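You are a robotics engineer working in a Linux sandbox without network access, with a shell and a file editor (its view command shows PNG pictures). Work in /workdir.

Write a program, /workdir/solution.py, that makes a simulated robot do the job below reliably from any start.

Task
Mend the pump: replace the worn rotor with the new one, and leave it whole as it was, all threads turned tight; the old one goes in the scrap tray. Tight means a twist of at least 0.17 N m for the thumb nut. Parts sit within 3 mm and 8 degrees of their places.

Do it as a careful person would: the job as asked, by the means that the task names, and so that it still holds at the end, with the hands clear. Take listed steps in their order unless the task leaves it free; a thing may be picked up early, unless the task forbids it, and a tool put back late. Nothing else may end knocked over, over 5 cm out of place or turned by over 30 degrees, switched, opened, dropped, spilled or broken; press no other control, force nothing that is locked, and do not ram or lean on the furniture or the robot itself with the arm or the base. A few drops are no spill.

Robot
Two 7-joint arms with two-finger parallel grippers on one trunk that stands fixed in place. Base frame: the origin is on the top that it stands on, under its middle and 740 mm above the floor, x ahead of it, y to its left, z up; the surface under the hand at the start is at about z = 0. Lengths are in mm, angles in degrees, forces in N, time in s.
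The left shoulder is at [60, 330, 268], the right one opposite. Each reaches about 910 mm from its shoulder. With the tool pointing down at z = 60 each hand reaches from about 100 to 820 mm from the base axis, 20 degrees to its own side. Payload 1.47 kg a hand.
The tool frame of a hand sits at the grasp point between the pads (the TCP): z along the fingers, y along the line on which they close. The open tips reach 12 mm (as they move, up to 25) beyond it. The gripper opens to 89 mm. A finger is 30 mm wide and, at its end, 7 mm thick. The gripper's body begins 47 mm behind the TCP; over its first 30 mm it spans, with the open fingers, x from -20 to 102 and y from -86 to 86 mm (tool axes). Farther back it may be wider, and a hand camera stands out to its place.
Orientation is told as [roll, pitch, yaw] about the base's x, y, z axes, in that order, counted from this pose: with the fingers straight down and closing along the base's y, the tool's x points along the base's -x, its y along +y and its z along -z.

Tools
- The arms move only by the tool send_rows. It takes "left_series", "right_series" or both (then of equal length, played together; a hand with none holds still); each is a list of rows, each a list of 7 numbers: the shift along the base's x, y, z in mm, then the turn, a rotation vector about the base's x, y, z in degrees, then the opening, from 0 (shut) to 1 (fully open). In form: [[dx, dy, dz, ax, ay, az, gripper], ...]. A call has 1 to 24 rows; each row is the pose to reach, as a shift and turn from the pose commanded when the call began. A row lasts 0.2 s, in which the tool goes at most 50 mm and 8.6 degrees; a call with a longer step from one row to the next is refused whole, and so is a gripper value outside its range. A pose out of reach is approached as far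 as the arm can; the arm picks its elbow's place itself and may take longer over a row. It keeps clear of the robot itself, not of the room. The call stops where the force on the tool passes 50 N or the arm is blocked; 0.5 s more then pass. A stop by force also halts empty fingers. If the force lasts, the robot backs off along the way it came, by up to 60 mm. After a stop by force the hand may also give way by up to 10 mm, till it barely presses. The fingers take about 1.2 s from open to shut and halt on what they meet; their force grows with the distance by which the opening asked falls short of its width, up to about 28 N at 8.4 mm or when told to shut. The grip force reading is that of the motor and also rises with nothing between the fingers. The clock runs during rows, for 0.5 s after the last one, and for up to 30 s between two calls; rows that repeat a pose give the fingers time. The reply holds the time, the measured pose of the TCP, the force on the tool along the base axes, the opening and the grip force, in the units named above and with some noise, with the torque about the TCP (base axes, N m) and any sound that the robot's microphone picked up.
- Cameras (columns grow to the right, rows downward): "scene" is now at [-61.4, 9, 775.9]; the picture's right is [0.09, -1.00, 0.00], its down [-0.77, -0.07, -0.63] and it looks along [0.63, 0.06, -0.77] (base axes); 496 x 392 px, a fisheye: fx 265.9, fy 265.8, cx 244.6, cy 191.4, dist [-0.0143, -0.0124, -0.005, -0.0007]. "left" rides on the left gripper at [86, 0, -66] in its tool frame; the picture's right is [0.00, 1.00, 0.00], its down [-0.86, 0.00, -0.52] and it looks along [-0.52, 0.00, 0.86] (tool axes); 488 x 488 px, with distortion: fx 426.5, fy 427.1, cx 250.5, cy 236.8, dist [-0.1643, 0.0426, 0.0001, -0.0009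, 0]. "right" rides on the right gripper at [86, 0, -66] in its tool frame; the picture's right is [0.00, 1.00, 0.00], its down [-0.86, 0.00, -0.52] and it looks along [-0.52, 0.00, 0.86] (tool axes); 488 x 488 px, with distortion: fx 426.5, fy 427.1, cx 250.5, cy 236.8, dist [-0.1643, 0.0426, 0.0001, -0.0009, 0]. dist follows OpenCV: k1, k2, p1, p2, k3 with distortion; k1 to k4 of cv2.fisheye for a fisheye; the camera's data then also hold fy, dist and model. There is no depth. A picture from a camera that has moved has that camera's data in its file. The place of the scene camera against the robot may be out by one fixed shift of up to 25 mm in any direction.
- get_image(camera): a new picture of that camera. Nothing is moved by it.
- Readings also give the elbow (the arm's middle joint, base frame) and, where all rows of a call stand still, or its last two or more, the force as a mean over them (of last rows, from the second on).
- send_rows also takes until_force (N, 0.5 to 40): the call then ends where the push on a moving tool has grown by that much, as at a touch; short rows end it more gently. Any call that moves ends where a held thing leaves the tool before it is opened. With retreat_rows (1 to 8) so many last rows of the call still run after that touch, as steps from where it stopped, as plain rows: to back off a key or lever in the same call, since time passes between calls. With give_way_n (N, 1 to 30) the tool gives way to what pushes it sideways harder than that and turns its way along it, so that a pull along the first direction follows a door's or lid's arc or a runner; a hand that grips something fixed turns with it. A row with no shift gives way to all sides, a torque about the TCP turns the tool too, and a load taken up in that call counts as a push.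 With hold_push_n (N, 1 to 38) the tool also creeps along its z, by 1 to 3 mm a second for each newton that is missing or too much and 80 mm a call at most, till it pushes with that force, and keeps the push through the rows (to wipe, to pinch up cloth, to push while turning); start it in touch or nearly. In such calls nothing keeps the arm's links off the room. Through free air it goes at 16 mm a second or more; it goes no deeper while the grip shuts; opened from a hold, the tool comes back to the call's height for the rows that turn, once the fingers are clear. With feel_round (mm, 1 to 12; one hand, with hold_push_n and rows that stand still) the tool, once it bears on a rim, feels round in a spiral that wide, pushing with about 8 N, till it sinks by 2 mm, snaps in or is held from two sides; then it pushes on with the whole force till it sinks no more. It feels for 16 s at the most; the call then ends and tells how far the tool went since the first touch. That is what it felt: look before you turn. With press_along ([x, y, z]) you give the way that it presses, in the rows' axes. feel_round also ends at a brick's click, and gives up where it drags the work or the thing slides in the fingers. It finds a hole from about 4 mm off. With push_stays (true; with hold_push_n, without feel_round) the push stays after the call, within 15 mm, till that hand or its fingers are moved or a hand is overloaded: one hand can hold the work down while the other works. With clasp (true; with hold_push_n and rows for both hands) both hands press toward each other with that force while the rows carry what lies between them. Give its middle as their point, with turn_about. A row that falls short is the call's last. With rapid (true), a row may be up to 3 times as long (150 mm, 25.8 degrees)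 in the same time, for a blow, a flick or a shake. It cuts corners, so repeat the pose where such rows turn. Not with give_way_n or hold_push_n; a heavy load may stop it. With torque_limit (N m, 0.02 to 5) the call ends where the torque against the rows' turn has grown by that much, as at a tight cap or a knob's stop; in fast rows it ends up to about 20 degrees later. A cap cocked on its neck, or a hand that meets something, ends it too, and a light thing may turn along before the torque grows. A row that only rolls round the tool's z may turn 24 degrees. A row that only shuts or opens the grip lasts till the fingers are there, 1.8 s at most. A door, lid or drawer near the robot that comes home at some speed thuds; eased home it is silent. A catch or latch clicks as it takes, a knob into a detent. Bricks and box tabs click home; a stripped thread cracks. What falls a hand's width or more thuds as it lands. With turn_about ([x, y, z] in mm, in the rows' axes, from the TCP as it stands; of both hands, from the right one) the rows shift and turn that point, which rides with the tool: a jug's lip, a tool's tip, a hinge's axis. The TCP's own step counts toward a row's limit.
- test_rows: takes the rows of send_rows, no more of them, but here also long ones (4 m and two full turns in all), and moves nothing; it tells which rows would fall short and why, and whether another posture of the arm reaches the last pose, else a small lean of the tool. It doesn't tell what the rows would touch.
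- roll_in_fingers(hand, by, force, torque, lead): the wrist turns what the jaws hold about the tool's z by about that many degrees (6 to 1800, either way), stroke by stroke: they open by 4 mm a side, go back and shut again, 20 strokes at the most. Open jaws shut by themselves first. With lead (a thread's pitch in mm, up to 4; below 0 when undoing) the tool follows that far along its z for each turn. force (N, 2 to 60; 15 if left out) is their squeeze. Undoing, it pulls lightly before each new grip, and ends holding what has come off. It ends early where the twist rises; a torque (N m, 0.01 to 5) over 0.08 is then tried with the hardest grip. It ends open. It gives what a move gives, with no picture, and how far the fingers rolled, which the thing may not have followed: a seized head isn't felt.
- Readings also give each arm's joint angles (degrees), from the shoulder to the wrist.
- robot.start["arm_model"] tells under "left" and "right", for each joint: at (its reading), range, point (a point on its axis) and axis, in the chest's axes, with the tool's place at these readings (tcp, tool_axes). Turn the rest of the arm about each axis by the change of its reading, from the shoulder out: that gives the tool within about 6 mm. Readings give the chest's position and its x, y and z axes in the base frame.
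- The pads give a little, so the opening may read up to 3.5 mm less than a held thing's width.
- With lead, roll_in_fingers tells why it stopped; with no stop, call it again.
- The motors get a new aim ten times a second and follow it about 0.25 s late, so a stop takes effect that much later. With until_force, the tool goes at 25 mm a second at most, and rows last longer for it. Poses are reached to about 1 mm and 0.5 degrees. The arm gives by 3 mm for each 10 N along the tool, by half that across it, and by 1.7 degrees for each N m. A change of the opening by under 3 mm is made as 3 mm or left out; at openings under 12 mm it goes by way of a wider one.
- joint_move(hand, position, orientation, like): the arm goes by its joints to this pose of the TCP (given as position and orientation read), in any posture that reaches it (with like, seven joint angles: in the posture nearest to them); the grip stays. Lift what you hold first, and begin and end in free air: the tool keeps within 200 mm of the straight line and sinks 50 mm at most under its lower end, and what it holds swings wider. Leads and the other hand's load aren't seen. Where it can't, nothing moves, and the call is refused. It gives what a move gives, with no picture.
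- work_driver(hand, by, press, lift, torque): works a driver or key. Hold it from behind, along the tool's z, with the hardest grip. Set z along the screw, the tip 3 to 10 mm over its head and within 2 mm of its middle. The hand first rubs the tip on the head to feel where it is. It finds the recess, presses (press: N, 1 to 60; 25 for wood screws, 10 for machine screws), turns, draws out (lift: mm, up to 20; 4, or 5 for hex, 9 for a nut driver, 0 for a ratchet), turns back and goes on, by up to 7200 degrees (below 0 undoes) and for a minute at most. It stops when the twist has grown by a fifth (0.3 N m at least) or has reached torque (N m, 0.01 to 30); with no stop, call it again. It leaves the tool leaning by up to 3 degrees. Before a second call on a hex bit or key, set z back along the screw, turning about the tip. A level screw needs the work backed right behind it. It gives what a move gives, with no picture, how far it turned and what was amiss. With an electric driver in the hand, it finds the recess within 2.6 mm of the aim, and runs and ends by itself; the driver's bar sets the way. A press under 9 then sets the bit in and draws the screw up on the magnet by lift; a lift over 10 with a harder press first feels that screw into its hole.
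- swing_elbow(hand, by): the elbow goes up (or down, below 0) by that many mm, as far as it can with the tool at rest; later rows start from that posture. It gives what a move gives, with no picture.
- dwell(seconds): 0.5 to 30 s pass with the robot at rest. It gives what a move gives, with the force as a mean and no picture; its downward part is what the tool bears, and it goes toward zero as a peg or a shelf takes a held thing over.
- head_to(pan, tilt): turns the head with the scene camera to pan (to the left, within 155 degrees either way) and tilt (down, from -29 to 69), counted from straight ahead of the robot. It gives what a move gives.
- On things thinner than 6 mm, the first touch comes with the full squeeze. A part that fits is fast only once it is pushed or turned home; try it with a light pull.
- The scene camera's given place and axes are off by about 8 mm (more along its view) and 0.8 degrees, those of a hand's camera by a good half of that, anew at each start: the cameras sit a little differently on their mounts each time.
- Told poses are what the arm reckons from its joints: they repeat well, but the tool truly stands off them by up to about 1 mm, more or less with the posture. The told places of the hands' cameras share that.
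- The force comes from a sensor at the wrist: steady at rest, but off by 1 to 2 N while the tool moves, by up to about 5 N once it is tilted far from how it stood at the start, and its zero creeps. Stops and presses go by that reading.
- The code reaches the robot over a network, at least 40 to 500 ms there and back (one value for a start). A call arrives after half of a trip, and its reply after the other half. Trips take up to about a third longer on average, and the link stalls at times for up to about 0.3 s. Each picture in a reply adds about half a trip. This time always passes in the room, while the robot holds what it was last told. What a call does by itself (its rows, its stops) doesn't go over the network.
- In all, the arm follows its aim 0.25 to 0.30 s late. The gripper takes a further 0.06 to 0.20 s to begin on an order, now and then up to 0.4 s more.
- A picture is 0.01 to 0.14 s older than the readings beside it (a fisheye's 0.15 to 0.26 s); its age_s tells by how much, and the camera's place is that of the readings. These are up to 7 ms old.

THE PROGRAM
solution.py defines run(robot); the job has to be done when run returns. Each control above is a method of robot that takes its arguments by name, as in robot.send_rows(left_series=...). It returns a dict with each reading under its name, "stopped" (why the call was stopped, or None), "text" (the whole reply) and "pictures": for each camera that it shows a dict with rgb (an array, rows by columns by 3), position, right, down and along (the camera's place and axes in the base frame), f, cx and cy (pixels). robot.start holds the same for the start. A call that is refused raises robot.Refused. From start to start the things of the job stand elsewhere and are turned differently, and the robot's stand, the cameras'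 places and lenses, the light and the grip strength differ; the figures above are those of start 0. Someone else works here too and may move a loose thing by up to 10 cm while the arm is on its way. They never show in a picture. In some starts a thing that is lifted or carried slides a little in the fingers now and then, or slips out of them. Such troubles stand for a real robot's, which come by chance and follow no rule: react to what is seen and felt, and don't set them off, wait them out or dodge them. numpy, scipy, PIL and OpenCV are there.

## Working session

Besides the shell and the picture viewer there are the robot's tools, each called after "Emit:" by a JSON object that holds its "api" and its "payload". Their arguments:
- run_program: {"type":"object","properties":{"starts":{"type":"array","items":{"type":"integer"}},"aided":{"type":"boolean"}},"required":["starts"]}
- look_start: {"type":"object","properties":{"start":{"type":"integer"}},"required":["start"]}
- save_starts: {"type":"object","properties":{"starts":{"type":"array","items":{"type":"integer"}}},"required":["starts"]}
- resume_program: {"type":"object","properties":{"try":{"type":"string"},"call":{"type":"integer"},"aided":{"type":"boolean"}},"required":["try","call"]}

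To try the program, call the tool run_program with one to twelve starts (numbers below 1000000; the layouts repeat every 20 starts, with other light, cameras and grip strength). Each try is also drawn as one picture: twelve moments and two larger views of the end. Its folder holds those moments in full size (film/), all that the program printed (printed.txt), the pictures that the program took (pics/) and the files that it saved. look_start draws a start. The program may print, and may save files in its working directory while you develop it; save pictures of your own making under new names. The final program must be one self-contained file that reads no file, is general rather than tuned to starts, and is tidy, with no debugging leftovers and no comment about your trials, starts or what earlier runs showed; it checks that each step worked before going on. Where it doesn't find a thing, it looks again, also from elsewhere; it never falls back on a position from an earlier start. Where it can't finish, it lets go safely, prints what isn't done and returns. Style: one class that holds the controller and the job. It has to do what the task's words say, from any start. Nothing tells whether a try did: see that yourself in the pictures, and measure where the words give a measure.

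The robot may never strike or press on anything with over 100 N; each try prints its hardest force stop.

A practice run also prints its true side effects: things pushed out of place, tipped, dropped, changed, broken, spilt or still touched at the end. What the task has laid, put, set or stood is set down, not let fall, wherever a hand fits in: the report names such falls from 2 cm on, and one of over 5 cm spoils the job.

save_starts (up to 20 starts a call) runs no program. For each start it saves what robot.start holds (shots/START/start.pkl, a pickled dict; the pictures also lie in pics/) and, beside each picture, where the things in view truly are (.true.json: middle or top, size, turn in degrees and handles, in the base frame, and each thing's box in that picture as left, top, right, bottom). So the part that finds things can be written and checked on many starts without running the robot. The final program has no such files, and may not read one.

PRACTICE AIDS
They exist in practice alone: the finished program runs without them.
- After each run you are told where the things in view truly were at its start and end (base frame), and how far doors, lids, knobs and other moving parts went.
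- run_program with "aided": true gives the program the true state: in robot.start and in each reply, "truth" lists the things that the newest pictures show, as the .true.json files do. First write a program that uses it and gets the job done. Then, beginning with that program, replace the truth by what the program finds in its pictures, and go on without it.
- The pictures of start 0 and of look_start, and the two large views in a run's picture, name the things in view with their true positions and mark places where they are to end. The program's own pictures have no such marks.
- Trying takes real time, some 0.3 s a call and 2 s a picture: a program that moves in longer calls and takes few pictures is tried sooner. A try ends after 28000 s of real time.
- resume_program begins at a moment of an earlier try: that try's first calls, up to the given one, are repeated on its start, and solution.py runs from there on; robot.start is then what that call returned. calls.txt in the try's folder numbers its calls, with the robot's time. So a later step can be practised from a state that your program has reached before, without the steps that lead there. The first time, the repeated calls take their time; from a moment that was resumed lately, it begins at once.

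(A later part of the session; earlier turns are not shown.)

Emit:
{"api": "run_program", "payload": {"starts": [20,21,22,23,24,25,26,27,28,29,30,31], "aided": true}}

```text
start 20: the program ran to its end; ended at 470 s after 205 calls; force stops 0; side effects: none; picture: runs/012_start20/film.png
truly, at the start (base frame, mm): new rotor middle [305.0, -200.0, 18.0], turned 78.0 degrees; pump cover middle [310.0, 0.0, 87.0], turned -90.0 degrees; thumb nut middle [310.0, 52.0, 89.0], turned -90.0 degrees; thumb nut middle [310.0, -52.0, 89.0], turned -90.0 degrees; worn rotor middle [310.0, 0.0, 74.0], turned -90.0 degrees; scrap tray top [290.0, 250.0, 4.0], turned -90.0 degrees; leaflet middle [530.0, 28.0, 133.0], turned -95.0 degrees; scrap tray middle [290.0, 250.0, 14.0], turned -90.0 degrees
truly, at the end (base frame, mm): new rotor middle [310.0, 0.0, 74.0], turned 90.0 degrees; pump cover middle [154.0, 150.0, 13.0], turned -90.0 degrees; thumb nut middle [191.0, 41.0, 10.0], turned 83.0 degrees; thumb nut middle [191.0, -54.0, 10.0], turned 157.0 degrees; worn rotor middle [290.0, 250.0, 22.0], turned -61.0 degrees; scrap tray top [290.0, 250.0, 4.0], turned -90.0 degrees; scrap tray middle [290.0, 250.0, 14.0], turned -90.0 degrees
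Could not put the new rotor in: the new rotor is not in the fingers.
Could not put the new rotor in: the new rotor is not to be found.
Could not put the new rotor in: the new rotor is not to be found.
Could not put the new rotor in: the new rotor is not to be found.
Not done: put the new rotor in, put the cover on, screw the right nut on, screw the left nut on
 205  470.0 END wall 365

start 21: the program ran to its end; ended at 346 s after 162 calls; force stops 0; side effects: none; picture: runs/012_start21/film.png
truly, at the start (base frame, mm): new rotor middle [252.0, -247.0, 18.0], turned -48.0 degrees; pump cover middle [310.0, -50.0, 87.0], turned -90.0 degrees; thumb nut middle [310.0, 2.0, 89.0], turned -90.0 degrees; thumb nut middle [310.0, -102.0, 89.0], turned -90.0 degrees; worn rotor middle [310.0, -50.0, 74.0], turned -90.0 degrees; scrap tray top [290.0, 200.0, 4.0], turned -90.0 degrees; scrap tray middle [290.0, 200.0, 14.0], turned -90.0 degrees; leaflet middle [552.0, -81.0, 133.0], turned -86.0 degrees
truly, at the end (base frame, mm): new rotor middle [310.0, -50.0, 74.0], turned 0.0 degrees; pump cover middle [81.0, 144.0, 13.0], turned -83.0 degrees; thumb nut middle [189.0, 30.0, 10.0], turned 68.0 degrees; thumb nut middle [191.0, -55.0, 10.0], turned 157.0 degrees; worn rotor middle [291.0, 200.0, 22.0], turned -60.0 degrees; scrap tray top [290.0, 200.0, 4.0], turned -90.0 degrees; scrap tray middle [290.0, 200.0, 14.0], turned -90.0 degrees
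Could not put the cover on: the cover is not in the fingers.
 157  335.4   !! send_rows right hand out of reach, approached as far as the arm can: row 2 (row 2: the arm would meet the other arm; short by 23.0 mm and 3.0 degrees)
Could not put the cover on: the right hand did not get through: None.
 158  336.1   !! send_rows right hand out of reach, approached as far as the arm can: row 1 (row 1: the arm would meet the other arm; short by 24.0 mm and 3.0 degrees)
Could not put the cover on: the right hand did not get through: None.
 159  337.0   !! send_rows right hand out of reach, approached as far as the arm can: row 1 (row 1: the arm would meet the other arm; short by 24.0 mm and 3.0 degrees)
Could not put the cover on: the right hand did not get through: None.
 160  337.7   !! send_rows right hand out of reach, approached as far as the arm can: row 1 (row 1: the arm would meet the other arm; short by 23.0 mm and 0.0 degrees)
Not done: put the cover on, screw the right nut on, screw the left nut on
 162  345.9 END wall 289

start 22: the program ran to its end; ended at 505 s after 250 calls; force stops 1, the hardest at 50 N; side effects: none; picture: runs/012_start22/film.png
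truly, at the start (base frame, mm): new rotor middle [251.0, -218.0, 18.0], turned -53.0 degrees; pump cover middle [310.0, -50.0, 87.0], turned -90.0 degrees; thumb nut middle [310.0, 2.0, 89.0], turned -90.0 degrees; thumb nut middle [310.0, -102.0, 89.0], turned -90.0 degrees; worn rotor middle [310.0, -50.0, 74.0], turned -90.0 degrees; scrap tray top [290.0, 200.0, 4.0], turned -90.0 degrees; leaflet middle [571.0, 6.0, 133.0], turned -94.0 degrees; scrap tray middle [290.0, 200.0, 14.0], turned -90.0 degrees
truly, at the end (base frame, mm): new rotor middle [310.0, -50.0, 74.0], turned 5.0 degrees; pump cover middle [304.0, -200.0, 15.0], turned -87.0 degrees; thumb nut middle [190.0, 19.0, 10.0], turned 80.0 degrees; thumb nut middle [191.0, -53.0, 10.0], turned 141.0 degrees; worn rotor middle [291.0, 200.0, 22.0], turned -60.0 degrees; scrap tray top [290.0, 200.0, 4.0], turned -90.0 degrees; scrap tray middle [290.0, 200.0, 14.0], turned -90.0 degrees
Could not put the cover on: the cover does not go on to its seat.
Could not put the cover on: the cover does not go on to its seat.
 242  486.0   !! send_rows heard: thud | stopped in row 4 (right hand): the held thing left the tool; the commanded pose is now the measured one
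Could not put the cover on: the cover is not in the fingers.
 246  495.5   !! send_rows stopped in row 2 (right hand): the force on the tool passed its limit at 50 N (the readings are from after the stop); the commanded pose is now the measured one
Could not put the cover on: the right hand did not get through: stopped in row 2 (right hand): the force on the tool passed its limit at 50 N (the readings are from after the stop); the commanded pose is now the measured one.
Not done: put the cover on, screw the right nut on, screw the left nut on
 250  504.5 END wall 434

start 23: the program ran to its end; ended at 2099 s after 1116 calls; force stops 0; side effects: dp nut1 is still touched; picture: runs/012_start23/film.png
truly, at the start (base frame, mm): new rotor middle [431.0, -259.0, 18.0], turned -118.0 degrees; pump cover middle [360.0, 0.0, 87.0], turned -90.0 degrees; thumb nut middle [360.0, 52.0, 89.0], turned -90.0 degrees; thumb nut middle [360.0, -52.0, 89.0], turned -90.0 degrees; worn rotor middle [360.0, 0.0, 74.0], turned -90.0 degrees; scrap tray top [340.0, 250.0, 4.0], turned -90.0 degrees; scrap tray middle [340.0, 250.0, 14.0], turned -90.0 degrees; leaflet middle [635.0, 112.0, 133.0], turned -95.0 degrees
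truly, at the end (base frame, mm): new rotor middle [360.0, 0.0, 74.0], turned -91.0 degrees; pump cover middle [361.0, 0.0, 87.0], turned -90.0 degrees; thumb nut middle [239.0, 77.0, 10.0], turned 79.0 degrees; thumb nut middle [360.0, -52.0, 88.0], turned 53.0 degrees; worn rotor middle [341.0, 251.0, 22.0], turned -45.0 degrees; scrap tray top [340.0, 250.0, 4.0], turned -90.0 degrees; leaflet middle [635.0, 112.0, 133.0], turned -95.0 degrees; scrap tray middle [340.0, 250.0, 14.0], turned -90.0 degrees
~~~~~~~~~~~~~~~~~~~^^^^^^^^^^^^
  File "solution.py", line 805, in tighten
    self.move(yaw=first - turned, turn=4)
    ~~~~~~~~~^^^^^^^^^^^^^^^^^^^^^^^^^^^^
  File "solution.py", line 409, in move
    stopped = self.call('send_rows', **{hand + '_series': rows}, **limit)['stopped']
              ~~~~~~~~~^^^^^^^^^^^^^^^^^^^^^^^^^^^^^^^^^^^^^^^^^^^^^^^^^^
  File "solution.py", line 916, in call
    if _time.time() - s.t0 > s.WALL or s.calls > 1700: raise SystemError('watchdog')
                                                       ^^^^^^^^^^^^^^^^^^^^^^^^^^^^^
SystemError: watchdog
Traceback (most recent call last):
  File "solution.py", line 940, in run
    try: super().run()
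         ~~~~~~~~~~~^^
  File "solution.py", line 882, in run
    step(*arguments)
    ~~~~^^^^^^^^^^^^
  File "solution.py", line 947, in f
    s.say('>>', name, *[_p(x) if getattr(x, 'shape', 0) == (4, 4) else x for x in a]); return getattr(PumpRepair, name)(s, *a, **k)
                                                                                              ~~~~~~~~~~~~~~~~~~~~~~~~~^^^^^^^^^^^^
  File "solution.py", line 855, in put_on
    self.screw_on(name)
    ~~~~~~~~~~~~~^^^^^^
  File "solution.py", line 947, in f
    s.say('>>', name, *[_p(x) if getattr(x, 'shape', 0) == (4, 4) else x for x in a]); return getattr(PumpRepair, name)(s, *a, **k)
                                                                                              ~~~~~~~~~~~~~~~~~~~~~~~~~^^^^^^^^^^^^
  File "solution.py", line 795, in screw_on
    if not ran and self.tighten(xy, first):
                   ~~~~~~~~~~~~^^^^^^^^^^^
  File "solution.py", line 947, in f
    s.say('>>', name, *[_p(x) if getattr(x, 'shape', 0) == (4, 4) else x for x in a]); return getattr(PumpRepair, name)(s, *a, **k)
                                                                                              ~~~~~~~~~~~~~~~~~~~~~~~~~^^^^^^^^^^^^
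  File "solution.py", line 805, in tighten
    self.move(yaw=first - turned, turn=4)
    ~~~~~~~~~^^^^^^^^^^^^^^^^^^^^^^^^^^^^
  File "solution.py", line 409, in move
    stopped = self.call('send_rows', **{hand + '_series': rows}, **limit)['stopped']
              ~~~~~~~~~^^^^^^^^^^^^^^^^^^^^^^^^^^^^^^^^^^^^^^^^^^^^^^^^^^
  File "solution.py", line 916, in call
    if _time.time() - s.t0 > s.WALL or s.calls > 1700: raise SystemError('watchdog')
                                                       ^^^^^^^^^^^^^^^^^^^^^^^^^^^^^
SystemError: watchdog

1116 2098.5 END wall 2401

start 24: the program ran to its end; ended at 2132 s after 1116 calls; force stops 0; side effects: dp nut1 is still touched; picture: runs/012_start24/film.png
truly, at the start (base frame, mm): new rotor middle [250.0, -258.0, 18.0], turned 114.0 degrees; pump cover middle [360.0, -50.0, 87.0], turned -90.0 degrees; thumb nut middle [360.0, 2.0, 89.0], turned -90.0 degrees; thumb nut middle [360.0, -102.0, 89.0], turned -90.0 degrees; worn rotor middle [360.0, -50.0, 74.0], turned -90.0 degrees; scrap tray top [340.0, 200.0, 4.0], turned -90.0 degrees; scrap tray middle [340.0, 200.0, 14.0], turned -90.0 degrees; leaflet middle [689.0, -138.0, 133.0], turned -100.0 degrees
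truly, at the end (base frame, mm): new rotor middle [360.0, -50.0, 74.0], turned 180.0 degrees; pump cover middle [360.0, -49.0, 87.0], turned -90.0 degrees; thumb nut middle [249.0, 31.0, 10.0], turned 126.0 degrees; thumb nut middle [360.0, -102.0, 88.0], turned 85.0 degrees; worn rotor middle [341.0, 200.0, 22.0], turned -60.0 degrees; scrap tray top [340.0, 200.0, 4.0], turned -90.0 degrees; scrap tray middle [340.0, 200.0, 14.0], turned -90.0 degrees; leaflet middle [689.0, -138.0, 133.0], turned -100.0 degrees
^^^^^
  File "solution.py", line 795, in screw_on
    if not ran and self.tighten(xy, first):
                   ~~~~~~~~~~~~^^^^^^^^^^^
  File "solution.py", line 947, in f
    s.say('>>', name, *[_p(x) if getattr(x, 'shape', 0) == (4, 4) else x for x in a]); return getattr(PumpRepair, name)(s, *a, **k)
                                                                                              ~~~~~~~~~~~~~~~~~~~~~~~~~^^^^^^^^^^^^
  File "solution.py", line 807, in tighten
    self.call('dwell', seconds=seconds)
    ~~~~~~~~~^^^^^^^^^^^^^^^^^^^^^^^^^^
  File "solution.py", line 916, in call
    if _time.time() - s.t0 > s.WALL or s.calls > 1700: raise SystemError('watchdog')
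                                                       ^^^^^^^^^^^^^^^^^^^^^^^^^^^^^
SystemError: watchdog
Traceback (most recent call last):
  File "solution.py", line 940, in run
    try: super().run()
         ~~~~~~~~~~~^^
  File "solution.py", line 882, in run
    step(*arguments)
    ~~~~^^^^^^^^^^^^
  File "solution.py", line 947, in f
    s.say('>>', name, *[_p(x) if getattr(x, 'shape', 0) == (4, 4) else x for x in a]); return getattr(PumpRepair, name)(s, *a, **k)
                                                                                              ~~~~~~~~~~~~~~~~~~~~~~~~~^^^^^^^^^^^^
  File "solution.py", line 855, in put_on
    self.screw_on(name)
    ~~~~~~~~~~~~~^^^^^^
  File "solution.py", line 947, in f
    s.say('>>', name, *[_p(x) if getattr(x, 'shape', 0) == (4, 4) else x for x in a]); return getattr(PumpRepair, name)(s, *a, **k)
                                                                                              ~~~~~~~~~~~~~~~~~~~~~~~~~^^^^^^^^^^^^
  File "solution.py", line 795, in screw_on
    if not ran and self.tighten(xy, first):
                   ~~~~~~~~~~~~^^^^^^^^^^^
  File "solution.py", line 947, in f
    s.say('>>', name, *[_p(x) if getattr(x, 'shape', 0) == (4, 4) else x for x in a]); return getattr(PumpRepair, name)(s, *a, **k)
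                                                                                              ~~~~~~~~~~~~~~~~~~~~~~~~~^^^^^^^^^^^^
  File "solution.py", line 807, in tighten
    self.call('dwell', seconds=seconds)
    ~~~~~~~~~^^^^^^^^^^^^^^^^^^^^^^^^^^
  File "solution.py", line 916, in call
    if _time.time() - s.t0 > s.WALL or s.calls > 1700: raise SystemError('watchdog')
                                                       ^^^^^^^^^^^^^^^^^^^^^^^^^^^^^
SystemError: watchdog

1116 2131.7 END wall 2400

start 25: the program ran to its end; ended at 2068 s after 1280 calls; force stops 0; side effects: dp nut1 is still touched; picture: runs/012_start25/film.png
truly, at the start (base frame, mm): new rotor middle [136.0, -43.0, 18.0], turned 12.0 degrees; pump cover middle [310.0, -50.0, 87.0], turned -90.0 degrees; thumb nut middle [310.0, 2.0, 89.0], turned -90.0 degrees; thumb nut middle [310.0, -102.0, 89.0], turned -90.0 degrees; worn rotor middle [310.0, -50.0, 74.0], turned -90.0 degrees; scrap tray top [290.0, 200.0, 4.0], turned -90.0 degrees; leaflet middle [531.0, 35.0, 133.0], turned -85.0 degrees; scrap tray middle [290.0, 200.0, 14.0], turned -90.0 degrees
truly, at the end (base frame, mm): new rotor middle [310.0, -50.0, 74.0], turned 0.0 degrees; pump cover middle [310.0, -50.0, 87.0], turned -90.0 degrees; thumb nut middle [190.0, 31.0, 10.0], turned 141.0 degrees; thumb nut middle [310.0, -102.0, 88.0], turned 21.0 degrees; worn rotor middle [290.0, 200.0, 22.0], turned -60.0 degrees; scrap tray top [290.0, 200.0, 4.0], turned -90.0 degrees; leaflet middle [531.0, 35.0, 133.0], turned -85.0 degrees; scrap tray middle [290.0, 200.0, 14.0], turned -90.0 degrees
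~~~~~~~~~~~~~~~~~~~^^^^^^^^^^^^
  File "solution.py", line 805, in tighten
    self.move(yaw=first - turned, turn=4)
    ~~~~~~~~~^^^^^^^^^^^^^^^^^^^^^^^^^^^^
  File "solution.py", line 409, in move
    stopped = self.call('send_rows', **{hand + '_series': rows}, **limit)['stopped']
              ~~~~~~~~~^^^^^^^^^^^^^^^^^^^^^^^^^^^^^^^^^^^^^^^^^^^^^^^^^^
  File "solution.py", line 916, in call
    if _time.time() - s.t0 > s.WALL or s.calls > 1700: raise SystemError('watchdog')
                                                       ^^^^^^^^^^^^^^^^^^^^^^^^^^^^^
SystemError: watchdog
Traceback (most recent call last):
  File "solution.py", line 940, in run
    try: super().run()
         ~~~~~~~~~~~^^
  File "solution.py", line 882, in run
    step(*arguments)
    ~~~~^^^^^^^^^^^^
  File "solution.py", line 947, in f
    s.say('>>', name, *[_p(x) if getattr(x, 'shape', 0) == (4, 4) else x for x in a]); return getattr(PumpRepair, name)(s, *a, **k)
                                                                                              ~~~~~~~~~~~~~~~~~~~~~~~~~^^^^^^^^^^^^
  File "solution.py", line 855, in put_on
    self.screw_on(name)
    ~~~~~~~~~~~~~^^^^^^
  File "solution.py", line 947, in f
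    s.say('>>', name, *[_p(x) if getattr(x, 'shape', 0) == (4, 4) else x for x in a]); return getattr(PumpRepair, name)(s, *a, **k)
                                                                                              ~~~~~~~~~~~~~~~~~~~~~~~~~^^^^^^^^^^^^
  File "solution.py", line 795, in screw_on
    if not ran and self.tighten(xy, first):
                   ~~~~~~~~~~~~^^^^^^^^^^^
  File "solution.py", line 947, in f
    s.say('>>', name, *[_p(x) if getattr(x, 'shape', 0) == (4, 4) else x for x in a]); return getattr(PumpRepair, name)(s, *a, **k)
                                                                                              ~~~~~~~~~~~~~~~~~~~~~~~~~^^^^^^^^^^^^
  File "solution.py", line 805, in tighten
    self.move(yaw=first - turned, turn=4)
    ~~~~~~~~~^^^^^^^^^^^^^^^^^^^^^^^^^^^^
  File "solution.py", line 409, in move
    stopped = self.call('send_rows', **{hand + '_series': rows}, **limit)['stopped']
              ~~~~~~~~~^^^^^^^^^^^^^^^^^^^^^^^^^^^^^^^^^^^^^^^^^^^^^^^^^^
  File "solution.py", line 916, in call
    if _time.time() - s.t0 > s.WALL or s.calls > 1700: raise SystemError('watchdog')
                                                       ^^^^^^^^^^^^^^^^^^^^^^^^^^^^^
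SystemError: watchdog

1280 2067.8 END wall 2402

start 26: the program ran to its end; ended at 1997 s after 1130 calls; force stops 0; side effects: dp nut1 is still touched; picture: runs/012_start26/film.png
truly, at the start (base frame, mm): new rotor middle [450.0, -273.0, 18.0], turned 152.0 degrees; pump cover middle [310.0, -50.0, 87.0], turned -90.0 degrees; thumb nut middle [310.0, 2.0, 89.0], turned -90.0 degrees; thumb nut middle [310.0, -102.0, 89.0], turned -90.0 degrees; worn rotor middle [310.0, -50.0, 74.0], turned -90.0 degrees; scrap tray top [290.0, 200.0, 4.0], turned -90.0 degrees; leaflet middle [605.0, 77.0, 133.0], turned -78.0 degrees; scrap tray middle [290.0, 200.0, 14.0], turned -90.0 degrees
truly, at the end (base frame, mm): new rotor middle [310.0, -50.0, 74.0], turned 180.0 degrees; pump cover middle [311.0, -49.0, 87.0], turned -90.0 degrees; thumb nut middle [191.0, 17.0, 10.0], turned 81.0 degrees; thumb nut middle [310.0, -102.0, 88.0], turned 54.0 degrees; worn rotor middle [290.0, 199.0, 22.0], turned -60.0 degrees; scrap tray top [290.0, 200.0, 4.0], turned -90.0 degrees; scrap tray middle [290.0, 200.0, 14.0], turned -90.0 degrees; leaflet middle [605.0, 77.0, 133.0], turned -78.0 degrees
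~~~~~~~~~~~~~~~~~~~^^^^^^^^^^^^
  File "solution.py", line 805, in tighten
    self.move(yaw=first - turned, turn=4)
    ~~~~~~~~~^^^^^^^^^^^^^^^^^^^^^^^^^^^^
  File "solution.py", line 409, in move
    stopped = self.call('send_rows', **{hand + '_series': rows}, **limit)['stopped']
              ~~~~~~~~~^^^^^^^^^^^^^^^^^^^^^^^^^^^^^^^^^^^^^^^^^^^^^^^^^^
  File "solution.py", line 916, in call
    if _time.time() - s.t0 > s.WALL or s.calls > 1700: raise SystemError('watchdog')
                                                       ^^^^^^^^^^^^^^^^^^^^^^^^^^^^^
SystemError: watchdog
Traceback (most recent call last):
  File "solution.py", line 940, in run
    try: super().run()
         ~~~~~~~~~~~^^
  File "solution.py", line 882, in run
    step(*arguments)
    ~~~~^^^^^^^^^^^^
  File "solution.py", line 947, in f
    s.say('>>', name, *[_p(x) if getattr(x, 'shape', 0) == (4, 4) else x for x in a]); return getattr(PumpRepair, name)(s, *a, **k)
                                                                                              ~~~~~~~~~~~~~~~~~~~~~~~~~^^^^^^^^^^^^
  File "solution.py", line 855, in put_on
    self.screw_on(name)
    ~~~~~~~~~~~~~^^^^^^
  File "solution.py", line 947, in f
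    s.say('>>', name, *[_p(x) if getattr(x, 'shape', 0) == (4, 4) else x for x in a]); return getattr(PumpRepair, name)(s, *a, **k)
                                                                                              ~~~~~~~~~~~~~~~~~~~~~~~~~^^^^^^^^^^^^
  File "solution.py", line 795, in screw_on
    if not ran and self.tighten(xy, first):
                   ~~~~~~~~~~~~^^^^^^^^^^^
  File "solution.py", line 947, in f
    s.say('>>', name, *[_p(x) if getattr(x, 'shape', 0) == (4, 4) else x for x in a]); return getattr(PumpRepair, name)(s, *a, **k)
                                                                                              ~~~~~~~~~~~~~~~~~~~~~~~~~^^^^^^^^^^^^
  File "solution.py", line 805, in tighten
    self.move(yaw=first - turned, turn=4)
    ~~~~~~~~~^^^^^^^^^^^^^^^^^^^^^^^^^^^^
  File "solution.py", line 409, in move
    stopped = self.call('send_rows', **{hand + '_series': rows}, **limit)['stopped']
              ~~~~~~~~~^^^^^^^^^^^^^^^^^^^^^^^^^^^^^^^^^^^^^^^^^^^^^^^^^^
  File "solution.py", line 916, in call
    if _time.time() - s.t0 > s.WALL or s.calls > 1700: raise SystemError('watchdog')
                                                       ^^^^^^^^^^^^^^^^^^^^^^^^^^^^^
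SystemError: watchdog

1130 1997.1 END wall 2402

start 27: the program ran to its end; ended at 2134 s after 1101 calls; force stops 0; side effects: dp nut1 is still touched; picture: runs/012_start27/film.png
truly, at the start (base frame, mm): new rotor middle [279.0, -41.0, 18.0], turned -51.0 degrees; pump cover middle [360.0, 100.0, 87.0], turned -90.0 degrees; thumb nut middle [360.0, 152.0, 89.0], turned -90.0 degrees; thumb nut middle [360.0, 48.0, 89.0], turned -90.0 degrees; worn rotor middle [360.0, 100.0, 74.0], turned -90.0 degrees; scrap tray top [340.0, 350.0, 4.0], turned -90.0 degrees; leaflet middle [658.0, 210.0, 133.0], turned -99.0 degrees; scrap tray middle [340.0, 350.0, 14.0], turned -90.0 degrees
truly, at the end (base frame, mm): new rotor middle [360.0, 100.0, 74.0], turned 0.0 degrees; pump cover middle [360.0, 101.0, 87.0], turned -90.0 degrees; thumb nut middle [238.0, 53.0, 10.0], turned 156.0 degrees; thumb nut middle [360.0, 48.0, 88.0], turned 68.0 degrees; worn rotor middle [341.0, 350.0, 22.0], turned -30.0 degrees; scrap tray top [340.0, 350.0, 4.0], turned -90.0 degrees; scrap tray middle [340.0, 350.0, 14.0], turned -90.0 degrees; leaflet middle [658.0, 210.0, 133.0], turned -99.0 degrees
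^^^^^
  File "solution.py", line 795, in screw_on
    if not ran and self.tighten(xy, first):
                   ~~~~~~~~~~~~^^^^^^^^^^^
  File "solution.py", line 947, in f
    s.say('>>', name, *[_p(x) if getattr(x, 'shape', 0) == (4, 4) else x for x in a]); return getattr(PumpRepair, name)(s, *a, **k)
                                                                                              ~~~~~~~~~~~~~~~~~~~~~~~~~^^^^^^^^^^^^
  File "solution.py", line 807, in tighten
    self.call('dwell', seconds=seconds)
    ~~~~~~~~~^^^^^^^^^^^^^^^^^^^^^^^^^^
  File "solution.py", line 916, in call
    if _time.time() - s.t0 > s.WALL or s.calls > 1700: raise SystemError('watchdog')
                                                       ^^^^^^^^^^^^^^^^^^^^^^^^^^^^^
SystemError: watchdog
Traceback (most recent call last):
  File "solution.py", line 940, in run
    try: super().run()
         ~~~~~~~~~~~^^
  File "solution.py", line 882, in run
    step(*arguments)
    ~~~~^^^^^^^^^^^^
  File "solution.py", line 947, in f
    s.say('>>', name, *[_p(x) if getattr(x, 'shape', 0) == (4, 4) else x for x in a]); return getattr(PumpRepair, name)(s, *a, **k)
                                                                                              ~~~~~~~~~~~~~~~~~~~~~~~~~^^^^^^^^^^^^
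  File "solution.py", line 855, in put_on
    self.screw_on(name)
    ~~~~~~~~~~~~~^^^^^^
  File "solution.py", line 947, in f
    s.say('>>', name, *[_p(x) if getattr(x, 'shape', 0) == (4, 4) else x for x in a]); return getattr(PumpRepair, name)(s, *a, **k)
                                                                                              ~~~~~~~~~~~~~~~~~~~~~~~~~^^^^^^^^^^^^
  File "solution.py", line 795, in screw_on
    if not ran and self.tighten(xy, first):
                   ~~~~~~~~~~~~^^^^^^^^^^^
  File "solution.py", line 947, in f
    s.say('>>', name, *[_p(x) if getattr(x, 'shape', 0) == (4, 4) else x for x in a]); return getattr(PumpRepair, name)(s, *a, **k)
                                                                                              ~~~~~~~~~~~~~~~~~~~~~~~~~^^^^^^^^^^^^
  File "solution.py", line 807, in tighten
    self.call('dwell', seconds=seconds)
    ~~~~~~~~~^^^^^^^^^^^^^^^^^^^^^^^^^^
  File "solution.py", line 916, in call
    if _time.time() - s.t0 > s.WALL or s.calls > 1700: raise SystemError('watchdog')
                                                       ^^^^^^^^^^^^^^^^^^^^^^^^^^^^^
SystemError: watchdog

1101 2133.5 END wall 2402

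start 28: the program ran to its end; ended at 2000 s after 1102 calls; force stops 0; side effects: dp nut1 is still touched; picture: runs/012_start28/film.png
truly, at the start (base frame, mm): new rotor middle [371.0, -171.0, 18.0], turned 62.0 degrees; pump cover middle [310.0, 0.0, 87.0], turned -90.0 degrees; thumb nut middle [310.0, 52.0, 89.0], turned -90.0 degrees; thumb nut middle [310.0, -52.0, 89.0], turned -90.0 degrees; worn rotor middle [310.0, 0.0, 74.0], turned -90.0 degrees; scrap tray top [290.0, 250.0, 4.0], turned -90.0 degrees; leaflet middle [575.0, -89.0, 133.0], turned -102.0 degrees; scrap tray middle [290.0, 250.0, 14.0], turned -90.0 degrees
truly, at the end (base frame, mm): new rotor middle [310.0, 0.0, 74.0], turned -180.0 degrees; pump cover middle [311.0, 0.0, 87.0], turned -90.0 degrees; thumb nut middle [189.0, 42.0, 10.0], turned 68.0 degrees; thumb nut middle [310.0, -52.0, 88.0], turned 57.0 degrees; worn rotor middle [292.0, 249.0, 22.0], turned -60.0 degrees; scrap tray top [290.0, 250.0, 4.0], turned -90.0 degrees; leaflet middle [575.0, -89.0, 133.0], turned -102.0 degrees; scrap tray middle [290.0, 250.0, 14.0], turned -90.0 degrees
                                          ~~~~~~~~~~~~~~~~~~~~~~~~~^^^^^^^^^^^^
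  File "solution.py", line 800, in tighten
    self.move(xy, grip=LOOSE)
    ~~~~~~~~~^^^^^^^^^^^^^^^^
  File "solution.py", line 409, in move
    stopped = self.call('send_rows', **{hand + '_series': rows}, **limit)['stopped']
              ~~~~~~~~~^^^^^^^^^^^^^^^^^^^^^^^^^^^^^^^^^^^^^^^^^^^^^^^^^^
  File "solution.py", line 916, in call
    if _time.time() - s.t0 > s.WALL or s.calls > 1700: raise SystemError('watchdog')
                                                       ^^^^^^^^^^^^^^^^^^^^^^^^^^^^^
SystemError: watchdog
Traceback (most recent call last):
  File "solution.py", line 940, in run
    try: super().run()
         ~~~~~~~~~~~^^
  File "solution.py", line 882, in run
    step(*arguments)
    ~~~~^^^^^^^^^^^^
  File "solution.py", line 947, in f
    s.say('>>', name, *[_p(x) if getattr(x, 'shape', 0) == (4, 4) else x for x in a]); return getattr(PumpRepair, name)(s, *a, **k)
                                                                                              ~~~~~~~~~~~~~~~~~~~~~~~~~^^^^^^^^^^^^
  File "solution.py", line 855, in put_on
    self.screw_on(name)
    ~~~~~~~~~~~~~^^^^^^
  File "solution.py", line 947, in f
    s.say('>>', name, *[_p(x) if getattr(x, 'shape', 0) == (4, 4) else x for x in a]); return getattr(PumpRepair, name)(s, *a, **k)
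                                                                                              ~~~~~~~~~~~~~~~~~~~~~~~~~^^^^^^^^^^^^
  File "solution.py", line 795, in screw_on
    if not ran and self.tighten(xy, first):
                   ~~~~~~~~~~~~^^^^^^^^^^^
  File "solution.py", line 947, in f
    s.say('>>', name, *[_p(x) if getattr(x, 'shape', 0) == (4, 4) else x for x in a]); return getattr(PumpRepair, name)(s, *a, **k)
                                                                                              ~~~~~~~~~~~~~~~~~~~~~~~~~^^^^^^^^^^^^
  File "solution.py", line 800, in tighten
    self.move(xy, grip=LOOSE)
    ~~~~~~~~~^^^^^^^^^^^^^^^^
  File "solution.py", line 409, in move
    stopped = self.call('send_rows', **{hand + '_series': rows}, **limit)['stopped']
              ~~~~~~~~~^^^^^^^^^^^^^^^^^^^^^^^^^^^^^^^^^^^^^^^^^^^^^^^^^^
  File "solution.py", line 916, in call
    if _time.time() - s.t0 > s.WALL or s.calls > 1700: raise SystemError('watchdog')
                                                       ^^^^^^^^^^^^^^^^^^^^^^^^^^^^^
SystemError: watchdog

1102 1999.5 END wall 2400

start 29: the program ran to its end; ended at 2064 s after 1163 calls; force stops 0; side effects: dp nut1 is still touched; picture: runs/012_start29/film.png
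truly, at the start (base frame, mm): new rotor middle [202.0, -65.0, 18.0], turned -114.0 degrees; pump cover middle [310.0, -50.0, 87.0], turned -90.0 degrees; thumb nut middle [310.0, 2.0, 89.0], turned -90.0 degrees; thumb nut middle [310.0, -102.0, 89.0], turned -90.0 degrees; worn rotor middle [310.0, -50.0, 74.0], turned -90.0 degrees; scrap tray top [290.0, 200.0, 4.0], turned -90.0 degrees; scrap tray middle [290.0, 200.0, 14.0], turned -90.0 degrees; leaflet middle [657.0, -104.0, 133.0], turned -90.0 degrees
truly, at the end (base frame, mm): new rotor middle [310.0, -50.0, 74.0], turned -90.0 degrees; pump cover middle [311.0, -50.0, 87.0], turned -90.0 degrees; thumb nut middle [311.0, -210.0, 10.0], turned 131.0 degrees; thumb nut middle [310.0, -102.0, 88.0], turned -11.0 degrees; worn rotor middle [290.0, 199.0, 22.0], turned -60.0 degrees; scrap tray top [290.0, 200.0, 4.0], turned -90.0 degrees; scrap tray middle [290.0, 200.0, 14.0], turned -90.0 degrees; leaflet middle [657.0, -104.0, 133.0], turned -90.0 degrees
~~~~~~~~~~~~~~~~~~~^^^^^^^^^^^^
  File "solution.py", line 805, in tighten
    self.move(yaw=first - turned, turn=4)
    ~~~~~~~~~^^^^^^^^^^^^^^^^^^^^^^^^^^^^
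  File "solution.py", line 409, in move
    stopped = self.call('send_rows', **{hand + '_series': rows}, **limit)['stopped']
              ~~~~~~~~~^^^^^^^^^^^^^^^^^^^^^^^^^^^^^^^^^^^^^^^^^^^^^^^^^^
  File "solution.py", line 916, in call
    if _time.time() - s.t0 > s.WALL or s.calls > 1700: raise SystemError('watchdog')
                                                       ^^^^^^^^^^^^^^^^^^^^^^^^^^^^^
SystemError: watchdog
Traceback (most recent call last):
  File "solution.py", line 940, in run
    try: super().run()
         ~~~~~~~~~~~^^
  File "solution.py", line 882, in run
    step(*arguments)
    ~~~~^^^^^^^^^^^^
  File "solution.py", line 947, in f
    s.say('>>', name, *[_p(x) if getattr(x, 'shape', 0) == (4, 4) else x for x in a]); return getattr(PumpRepair, name)(s, *a, **k)
                                                                                              ~~~~~~~~~~~~~~~~~~~~~~~~~^^^^^^^^^^^^
  File "solution.py", line 855, in put_on
    self.screw_on(name)
    ~~~~~~~~~~~~~^^^^^^
  File "solution.py", line 947, in f
    s.say('>>', name, *[_p(x) if getattr(x, 'shape', 0) == (4, 4) else x for x in a]); return getattr(PumpRepair, name)(s, *a, **k)
                                                                                              ~~~~~~~~~~~~~~~~~~~~~~~~~^^^^^^^^^^^^
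  File "solution.py", line 795, in screw_on
    if not ran and self.tighten(xy, first):
                   ~~~~~~~~~~~~^^^^^^^^^^^
  File "solution.py", line 947, in f
    s.say('>>', name, *[_p(x) if getattr(x, 'shape', 0) == (4, 4) else x for x in a]); return getattr(PumpRepair, name)(s, *a, **k)
                                                                                              ~~~~~~~~~~~~~~~~~~~~~~~~~^^^^^^^^^^^^
  File "solution.py", line 805, in tighten
    self.move(yaw=first - turned, turn=4)
    ~~~~~~~~~^^^^^^^^^^^^^^^^^^^^^^^^^^^^
  File "solution.py", line 409, in move
    stopped = self.call('send_rows', **{hand + '_series': rows}, **limit)['stopped']
              ~~~~~~~~~^^^^^^^^^^^^^^^^^^^^^^^^^^^^^^^^^^^^^^^^^^^^^^^^^^
  File "solution.py", line 916, in call
    if _time.time() - s.t0 > s.WALL or s.calls > 1700: raise SystemError('watchdog')
                                                       ^^^^^^^^^^^^^^^^^^^^^^^^^^^^^
SystemError: watchdog

1163 2064.4 END wall 2402

start 30: the program ran to its end; ended at 2070 s after 1179 calls; force stops 0; side effects: dp nut1 is still touched; picture: runs/012_start30/film.png
truly, at the start (base frame, mm): new rotor middle [234.0, -233.0, 18.0], turned -89.0 degrees; pump cover middle [360.0, 0.0, 87.0], turned -90.0 degrees; thumb nut middle [360.0, 52.0, 89.0], turned -90.0 degrees; thumb nut middle [360.0, -52.0, 89.0], turned -90.0 degrees; worn rotor middle [360.0, 0.0, 74.0], turned -90.0 degrees; scrap tray top [340.0, 250.0, 4.0], turned -90.0 degrees; scrap tray middle [340.0, 250.0, 14.0], turned -90.0 degrees; leaflet middle [696.0, -125.0, 133.0], turned -90.0 degrees
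truly, at the end (base frame, mm): new rotor middle [360.0, 0.0, 74.0], turned 1.0 degrees; pump cover middle [361.0, 0.0, 87.0], turned -90.0 degrees; thumb nut middle [249.0, 80.0, 10.0], turned 125.0 degrees; thumb nut middle [360.0, -52.0, 88.0], turned 57.0 degrees; worn rotor middle [341.0, 250.0, 22.0], turned -45.0 degrees; scrap tray top [340.0, 250.0, 4.0], turned -90.0 degrees; scrap tray middle [340.0, 250.0, 14.0], turned -90.0 degrees; leaflet middle [696.0, -125.0, 133.0], turned -90.0 degrees
^^^^^
  File "solution.py", line 795, in screw_on
    if not ran and self.tighten(xy, first):
                   ~~~~~~~~~~~~^^^^^^^^^^^
  File "solution.py", line 947, in f
    s.say('>>', name, *[_p(x) if getattr(x, 'shape', 0) == (4, 4) else x for x in a]); return getattr(PumpRepair, name)(s, *a, **k)
                                                                                              ~~~~~~~~~~~~~~~~~~~~~~~~~^^^^^^^^^^^^
  File "solution.py", line 807, in tighten
    self.call('dwell', seconds=seconds)
    ~~~~~~~~~^^^^^^^^^^^^^^^^^^^^^^^^^^
  File "solution.py", line 916, in call
    if _time.time() - s.t0 > s.WALL or s.calls > 1700: raise SystemError('watchdog')
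                                                       ^^^^^^^^^^^^^^^^^^^^^^^^^^^^^
SystemError: watchdog
Traceback (most recent call last):
  File "solution.py", line 940, in run
    try: super().run()
         ~~~~~~~~~~~^^
  File "solution.py", line 882, in run
    step(*arguments)
    ~~~~^^^^^^^^^^^^
  File "solution.py", line 947, in f
    s.say('>>', name, *[_p(x) if getattr(x, 'shape', 0) == (4, 4) else x for x in a]); return getattr(PumpRepair, name)(s, *a, **k)
                                                                                              ~~~~~~~~~~~~~~~~~~~~~~~~~^^^^^^^^^^^^
  File "solution.py", line 855, in put_on
    self.screw_on(name)
    ~~~~~~~~~~~~~^^^^^^
  File "solution.py", line 947, in f
    s.say('>>', name, *[_p(x) if getattr(x, 'shape', 0) == (4, 4) else x for x in a]); return getattr(PumpRepair, name)(s, *a, **k)
                                                                                              ~~~~~~~~~~~~~~~~~~~~~~~~~^^^^^^^^^^^^
  File "solution.py", line 795, in screw_on
    if not ran and self.tighten(xy, first):
                   ~~~~~~~~~~~~^^^^^^^^^^^
  File "solution.py", line 947, in f
    s.say('>>', name, *[_p(x) if getattr(x, 'shape', 0) == (4, 4) else x for x in a]); return getattr(PumpRepair, name)(s, *a, **k)
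                                                                                              ~~~~~~~~~~~~~~~~~~~~~~~~~^^^^^^^^^^^^
  File "solution.py", line 807, in tighten
    self.call('dwell', seconds=seconds)
    ~~~~~~~~~^^^^^^^^^^^^^^^^^^^^^^^^^^
  File "solution.py", line 916, in call
    if _time.time() - s.t0 > s.WALL or s.calls > 1700: raise SystemError('watchdog')
                                                       ^^^^^^^^^^^^^^^^^^^^^^^^^^^^^
SystemError: watchdog

1179 2070.0 END wall 2401

start 31: the program ran to its end; ended at 2043 s after 1055 calls; force stops 0; side effects: dp nut1 is still touched; picture: runs/012_start31/film.png
truly, at the start (base frame, mm): new rotor middle [233.0, -246.0, 18.0], turned 113.0 degrees; pump cover middle [310.0, 0.0, 87.0], turned -90.0 degrees; thumb nut middle [310.0, 52.0, 89.0], turned -90.0 degrees; thumb nut middle [310.0, -52.0, 89.0], turned -90.0 degrees; worn rotor middle [310.0, 0.0, 74.0], turned -90.0 degrees; scrap tray top [290.0, 250.0, 4.0], turned -90.0 degrees; leaflet middle [554.0, -85.0, 133.0], turned -74.0 degrees; scrap tray middle [290.0, 250.0, 14.0], turned -90.0 degrees
truly, at the end (base frame, mm): new rotor middle [310.0, 0.0, 74.0], turned 180.0 degrees; pump cover middle [311.0, 0.0, 87.0], turned -90.0 degrees; thumb nut middle [189.0, -42.0, 10.0], turned 143.0 degrees; thumb nut middle [310.0, -52.0, 88.0], turned 55.0 degrees; worn rotor middle [290.0, 249.0, 22.0], turned -60.0 degrees; scrap tray top [290.0, 250.0, 4.0], turned -90.0 degrees; leaflet middle [554.0, -85.0, 133.0], turned -74.0 degrees; scrap tray middle [290.0, 250.0, 14.0], turned -90.0 degrees
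^^^^^
  File "solution.py", line 795, in screw_on
    if not ran and self.tighten(xy, first):
                   ~~~~~~~~~~~~^^^^^^^^^^^
  File "solution.py", line 947, in f
    s.say('>>', name, *[_p(x) if getattr(x, 'shape', 0) == (4, 4) else x for x in a]); return getattr(PumpRepair, name)(s, *a, **k)
                                                                                              ~~~~~~~~~~~~~~~~~~~~~~~~~^^^^^^^^^^^^
  File "solution.py", line 807, in tighten
    self.call('dwell', seconds=seconds)
    ~~~~~~~~~^^^^^^^^^^^^^^^^^^^^^^^^^^
  File "solution.py", line 916, in call
    if _time.time() - s.t0 > s.WALL or s.calls > 1700: raise SystemError('watchdog')
                                                       ^^^^^^^^^^^^^^^^^^^^^^^^^^^^^
SystemError: watchdog
Traceback (most recent call last):
  File "solution.py", line 940, in run
    try: super().run()
         ~~~~~~~~~~~^^
  File "solution.py", line 882, in run
    step(*arguments)
    ~~~~^^^^^^^^^^^^
  File "solution.py", line 947, in f
    s.say('>>', name, *[_p(x) if getattr(x, 'shape', 0) == (4, 4) else x for x in a]); return getattr(PumpRepair, name)(s, *a, **k)
                                                                                              ~~~~~~~~~~~~~~~~~~~~~~~~~^^^^^^^^^^^^
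  File "solution.py", line 855, in put_on
    self.screw_on(name)
    ~~~~~~~~~~~~~^^^^^^
  File "solution.py", line 947, in f
    s.say('>>', name, *[_p(x) if getattr(x, 'shape', 0) == (4, 4) else x for x in a]); return getattr(PumpRepair, name)(s, *a, **k)
                                                                                              ~~~~~~~~~~~~~~~~~~~~~~~~~^^^^^^^^^^^^
  File "solution.py", line 795, in screw_on
    if not ran and self.tighten(xy, first):
                   ~~~~~~~~~~~~^^^^^^^^^^^
  File "solution.py", line 947, in f
    s.say('>>', name, *[_p(x) if getattr(x, 'shape', 0) == (4, 4) else x for x in a]); return getattr(PumpRepair, name)(s, *a, **k)
                                                                                              ~~~~~~~~~~~~~~~~~~~~~~~~~^^^^^^^^^^^^
  File "solution.py", line 807, in tighten
    self.call('dwell', seconds=seconds)
    ~~~~~~~~~^^^^^^^^^^^^^^^^^^^^^^^^^^
  File "solution.py", line 916, in call
    if _time.time() - s.t0 > s.WALL or s.calls > 1700: raise SystemError('watchdog')
                                                       ^^^^^^^^^^^^^^^^^^^^^^^^^^^^^
SystemError: watchdog

1055 2042.9 END wall 2401
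```

```bash
cd /workdir; sed -n '/>> screw_on/,$p' runs/012_start24/log.txt | head -54 | sed 's/send_rows r//; s/ j \[.*\] / /; s/the force is the mean.*//' | cut -c1-190
```

```text
 172  413.2 >> screw_on right nut
 173  414.9   p [360.6 -101.0 113.2] o [-0.2 -0.4 -10.9] F [0.1 0.2 -0.3] M [-0.04 0.01 0.00] w 35.5 g 0.0 
 174  419.0  {'torque_limit': 0.12} p [360.0 -101.7 112.4] o [-0.2 -0.2 84.7] F [0.0 -0.6 -0.1] M [-0.07 -0.01 0.02] w 24.5 g 27.6 
 175  422.9   p [360.1 -101.5 112.3] o [0.1 0.0 -10.9] F [0.2 0.2 -0.1] M [-0.03 0.03 -0.01] w 35.5 g 0.1 
 176  427.0  {'torque_limit': 0.12} p [360.0 -101.6 111.5] o [0.2 -0.1 84.8] F [-0.1 -1.6 0.7] M [0.03 0.06 0.02] w 24.7 g 27.9 
 177  430.9   p [359.8 -101.4 111.6] o [-0.2 -0.2 -10.7] F [0.2 -0.1 -0.8] M [0.00 0.01 0.00] w 35.5 g 0.1 
 178  435.0  {'torque_limit': 0.12} p [360.1 -102.4 111.0] o [-0.2 -0.1 84.8] F [-0.2 -3.9 1.4] M [-0.04 -0.02 0.01] w 24.7 g 27.5 
 179  439.4   p [360.4 -101.0 111.0] o [0.0 -0.1 -11.0] F [0.1 -0.5 -0.4] M [0.03 0.01 0.00] w 36.0 g 0.1 
 180  443.5  {'torque_limit': 0.12} p [360.0 -101.7 110.4] o [-0.3 -0.4 85.0] F [0.2 -0.8 -0.1] M [-0.04 -0.07 -0.02] w 24.7 g 27.9 
 181  447.4   p [360.5 -101.8 110.9] o [0.2 0.0 -10.8] F [0.1 0.0 -0.3] M [-0.02 0.02 0.00] w 36.0 g 0.0 
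 182  451.5  {'torque_limit': 0.12} p [360.2 -101.9 110.4] o [-0.2 -0.3 84.9] F [-0.2 -1.1 -0.1] M [-0.06 -0.04 0.02] w 24.5 g 28.0 
 183  455.5   p [360.9 -101.1 110.4] o [0.2 -0.2 -10.7] F [0.7 0.5 -0.4] M [-0.08 0.08 0.00] w 35.5 g 0.1 
 184  459.6  {'torque_limit': 0.12} p [360.1 -102.0 109.4] o [0.0 -0.3 84.8] F [-0.4 -0.7 0.5] M [-0.04 0.10 0.01] w 24.5 g 28.0 
 185  463.5   p [360.4 -101.2 109.1] o [0.2 -0.2 -10.9] F [0.5 0.0 -0.8] M [-0.05 0.06 -0.02] w 35.5 g 0.1 
 186  467.6  {'torque_limit': 0.12} p [360.1 -101.9 108.4] o [-0.2 -0.2 84.8] F [-0.2 -3.5 1.0] M [-0.11 -0.02 0.01] w 24.7 g 28.1 
 187  471.9   p [360.1 -101.5 108.4] o [0.1 -0.1 -10.9] F [0.1 0.1 -0.4] M [-0.03 0.01 -0.01] w 35.5 g 0.0 
 188  475.7  {'torque_limit': 0.12} p [360.2 -102.1 107.9] o [-0.1 -0.2 84.6] F [-0.2 -3.6 0.8] M [-0.04 -0.04 0.01] w 24.7 g 27.7 
 189  479.6   p [360.1 -101.2 108.4] o [0.2 -0.1 -10.4] F [0.1 0.2 -0.2] M [-0.04 0.03 0.00] w 36.0 g 0.1 
 190  482.6  {'torque_limit': 0.12} p [359.6 -101.0 108.2] o [-0.2 0.0 -62.6] F [-0.4 2.9 -0.4] M [-0.14 0.12 -0.07] w 24.5 g 28.0 stopped in row 6 (right hand): the torque grew by the amoun
 190  482.6 >> tighten [ 360.22 -102.22] -10.812419742417035
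 191  484.3   p [359.7 -103.0 107.8] o [-0.3 0.0 -62.5] F [0.3 0.1 -0.3] M [-0.03 0.05 0.00] w 35.5 g 0.0 
 192  485.9   p [359.5 -102.4 107.5] o [0.2 -0.2 -10.2] F [0.1 0.3 -0.3] M [-0.05 0.02 -0.01] w 35.5 g 0.1 
 193  487.6   p [359.2 -102.2 107.5] o [0.3 -0.1 -10.3] F [-0.7 2.3 -0.2] M [0.03 0.07 0.02] w 24.7 g 28.0 
 194  488.9   p [359.3 -102.1 107.5] o [0.3 0.0 -18.2] F [0.7 4.4 -0.3] M [-0.08 0.06 0.09] w 24.7 g 27.7 
 195  490.2 dwell r {'seconds': 0.5} p [359.3 -102.1 107.5] o [0.3 0.0 -18.3] F [0.5 4.2 -0.3] M [-0.06 0.06 0.05] w 24.7 g 27.9 
 196  493.0 dwell r {'seconds': 2} p [359.3 -102.1 107.5] o [0.3 0.0 -18.3] F [0.5 4.3 -0.2] M [-0.07 0.06 0.03] w 24.7 g 27.9 
 197  494.3   p [359.3 -102.1 107.5] o [0.3 0.1 -26.0] F [1.9 4.9 -0.4] M [-0.13 0.04 0.15] w 24.7 g 27.9 
 198  495.7 dwell r {'seconds': 0.5} p [359.4 -102.1 107.5] o [0.3 0.2 -26.4] F [0.9 4.5 -0.3] M [-0.05 -0.02 0.08] w 24.7 g 28.4 
 199  498.5 dwell r {'seconds': 2} p [359.4 -102.1 107.5] o [0.3 0.2 -26.4] F [1.7 5.4 -0.4] M [-0.13 0.06 0.07] w 24.7 g 28.0 
 200  499.8   p [359.4 -102.0 107.5] o [0.2 0.2 -34.3] F [0.2 3.1 -0.3] M [0.00 0.07 0.25] w 24.7 g 28.3 
 201  501.1 dwell r {'seconds': 0.5} p [359.4 -102.0 107.5] o [0.2 0.2 -34.6] F [0.4 4.1 -0.4] M [-0.06 0.06 0.11] w 24.7 g 27.8 
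 202  503.9 dwell r {'seconds': 2} p [359.4 -102.0 107.5] o [0.2 0.2 -34.6] F [0.5 4.1 -0.3] M [-0.04 0.08 0.06] w 24.7 g 28.1 
 203  505.2   p [359.5 -101.9 107.5] o [0.2 0.2 -41.9] F [1.1 4.6 -0.1] M [0.02 -0.05 0.30] w 24.7 g 27.7 
 204  506.5 dwell r {'seconds': 0.5} p [359.5 -101.9 107.5] o [0.2 0.2 -42.2] F [1.7 5.1 -0.1] M [-0.07 0.09 0.11] w 24.7 g 28.0 
 205  509.4 dwell r {'seconds': 2} p [359.5 -101.9 107.5] o [0.3 0.3 -42.3] F [0.0 3.7 -0.2] M [0.03 0.17 -0.01] w 24.7 g 27.8 
 206  510.7   p [359.7 -102.0 107.5] o [0.3 0.1 -50.0] F [1.2 3.3 -0.2] M [0.04 -0.04 0.36] w 24.7 g 28.1 
 207  512.0 dwell r {'seconds': 0.5} p [359.7 -102.0 107.5] o [0.2 0.1 -50.4] F [1.4 4.0 -0.2] M [-0.05 0.22 0.05] w 24.7 g 27.6 
 208  514.8 dwell r {'seconds': 2} p [359.7 -102.0 107.5] o [0.3 0.2 -50.5] F [0.5 3.5 -0.2] M [0.13 -0.17 0.13] w 24.7 g 27.9 
 209  516.1   p [360.1 -102.6 107.7] o [0.3 -0.1 -57.9] F [0.7 1.8 0.5] M [-0.04 0.07 0.27] w 24.7 g 27.3 
 210  517.5 dwell r {'seconds': 0.5} p [360.1 -102.6 107.7] o [0.2 -0.1 -58.5] F [-0.7 -0.3 1.4] M [-0.05 0.10 0.08] w 24.7 g 27.9 
 211  520.3 dwell r {'seconds': 2} p [360.1 -102.6 107.7] o [0.2 -0.1 -58.6] F [0.8 0.0 -0.2] M [-0.06 0.13 -0.06] w 24.7 g 27.8 
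 212  521.6   p [359.8 -102.2 107.7] o [0.2 -0.1 -66.2] F [-0.1 1.0 -0.1] M [-0.13 0.13 0.15] w 24.7 g 27.9 
 213  522.9 dwell r {'seconds': 0.5} p [359.9 -102.3 107.7] o [0.2 0.0 -66.4] F [-0.8 0.6 0.1] M [0.13 -0.11 0.00] w 24.7 g 27.7 
 214  525.8 dwell r {'seconds': 2} p [359.9 -102.3 107.7] o [0.1 0.0 -66.6] F [-0.4 0.4 0.2] M [-0.03 -0.02 -0.02] w 24.7 g 28.0 
 215  527.1   p [360.0 -102.7 107.7] o [0.1 0.0 -74.2] F [0.0 -0.3 0.6] M [-0.05 -0.02 0.32] w 24.0 g 27.9 
 216  528.4 dwell r {'seconds': 0.5} p [360.0 -102.7 107.7] o [0.0 0.0 -74.5] F [1.8 0.6 -0.1] M [-0.17 0.14 0.00] w 24.0 g 28.2 
 217  531.3 dwell r {'seconds': 2} p [360.0 -102.7 107.7] o [0.1 0.0 -74.6] F [-1.8 -2.1 2.0] M [-0.03 0.03 0.09] w 24.0 g 27.7 
 218  532.8   p [360.0 -102.7 107.6] o [0.1 0.0 -74.6] F [0.0 0.4 -0.2] M [-0.07 0.01 -0.01] w 35.5 g 0.1 
 219  534.6   p [359.8 -102.9 107.5] o [0.2 0.1 -10.4] F [0.7 0.0 -0.2] M [-0.03 0.09 0.00] w 35.5 g 0.1 
 220  536.7  {'torque_limit': 0.12} p [359.6 -102.2 107.2] o [0.3 0.2 -12.3] F [-1.2 0.7 1.3] M [0.18 -0.02 -0.23] w 24.5 g 27.1 stopped in row 4 (right hand): the torque grew by the amount 
 220  536.7 >> tighten [ 360.22 -102.22] -10.812419742417035
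 221  538.4   p [359.6 -102.3 107.0] o [-0.2 0.0 -11.9] F [0.1 0.2 -0.2] M [-0.05 0.01 -0.01] w 35.5 g 0.0 
 222  539.6   p [359.7 -102.2 107.1] o [-0.1 0.0 -10.6] F [0.1 0.4 -0.1] M [-0.07 0.01 -0.01] w 35.5 g 0.1 
 223  541.1   p [359.8 -102.1 107.1] o [-0.1 0.0 -10.6] F [0.9 1.8 0.0] M [-0.28 0.00 -0.01] w 24.5 g 27.8 
```

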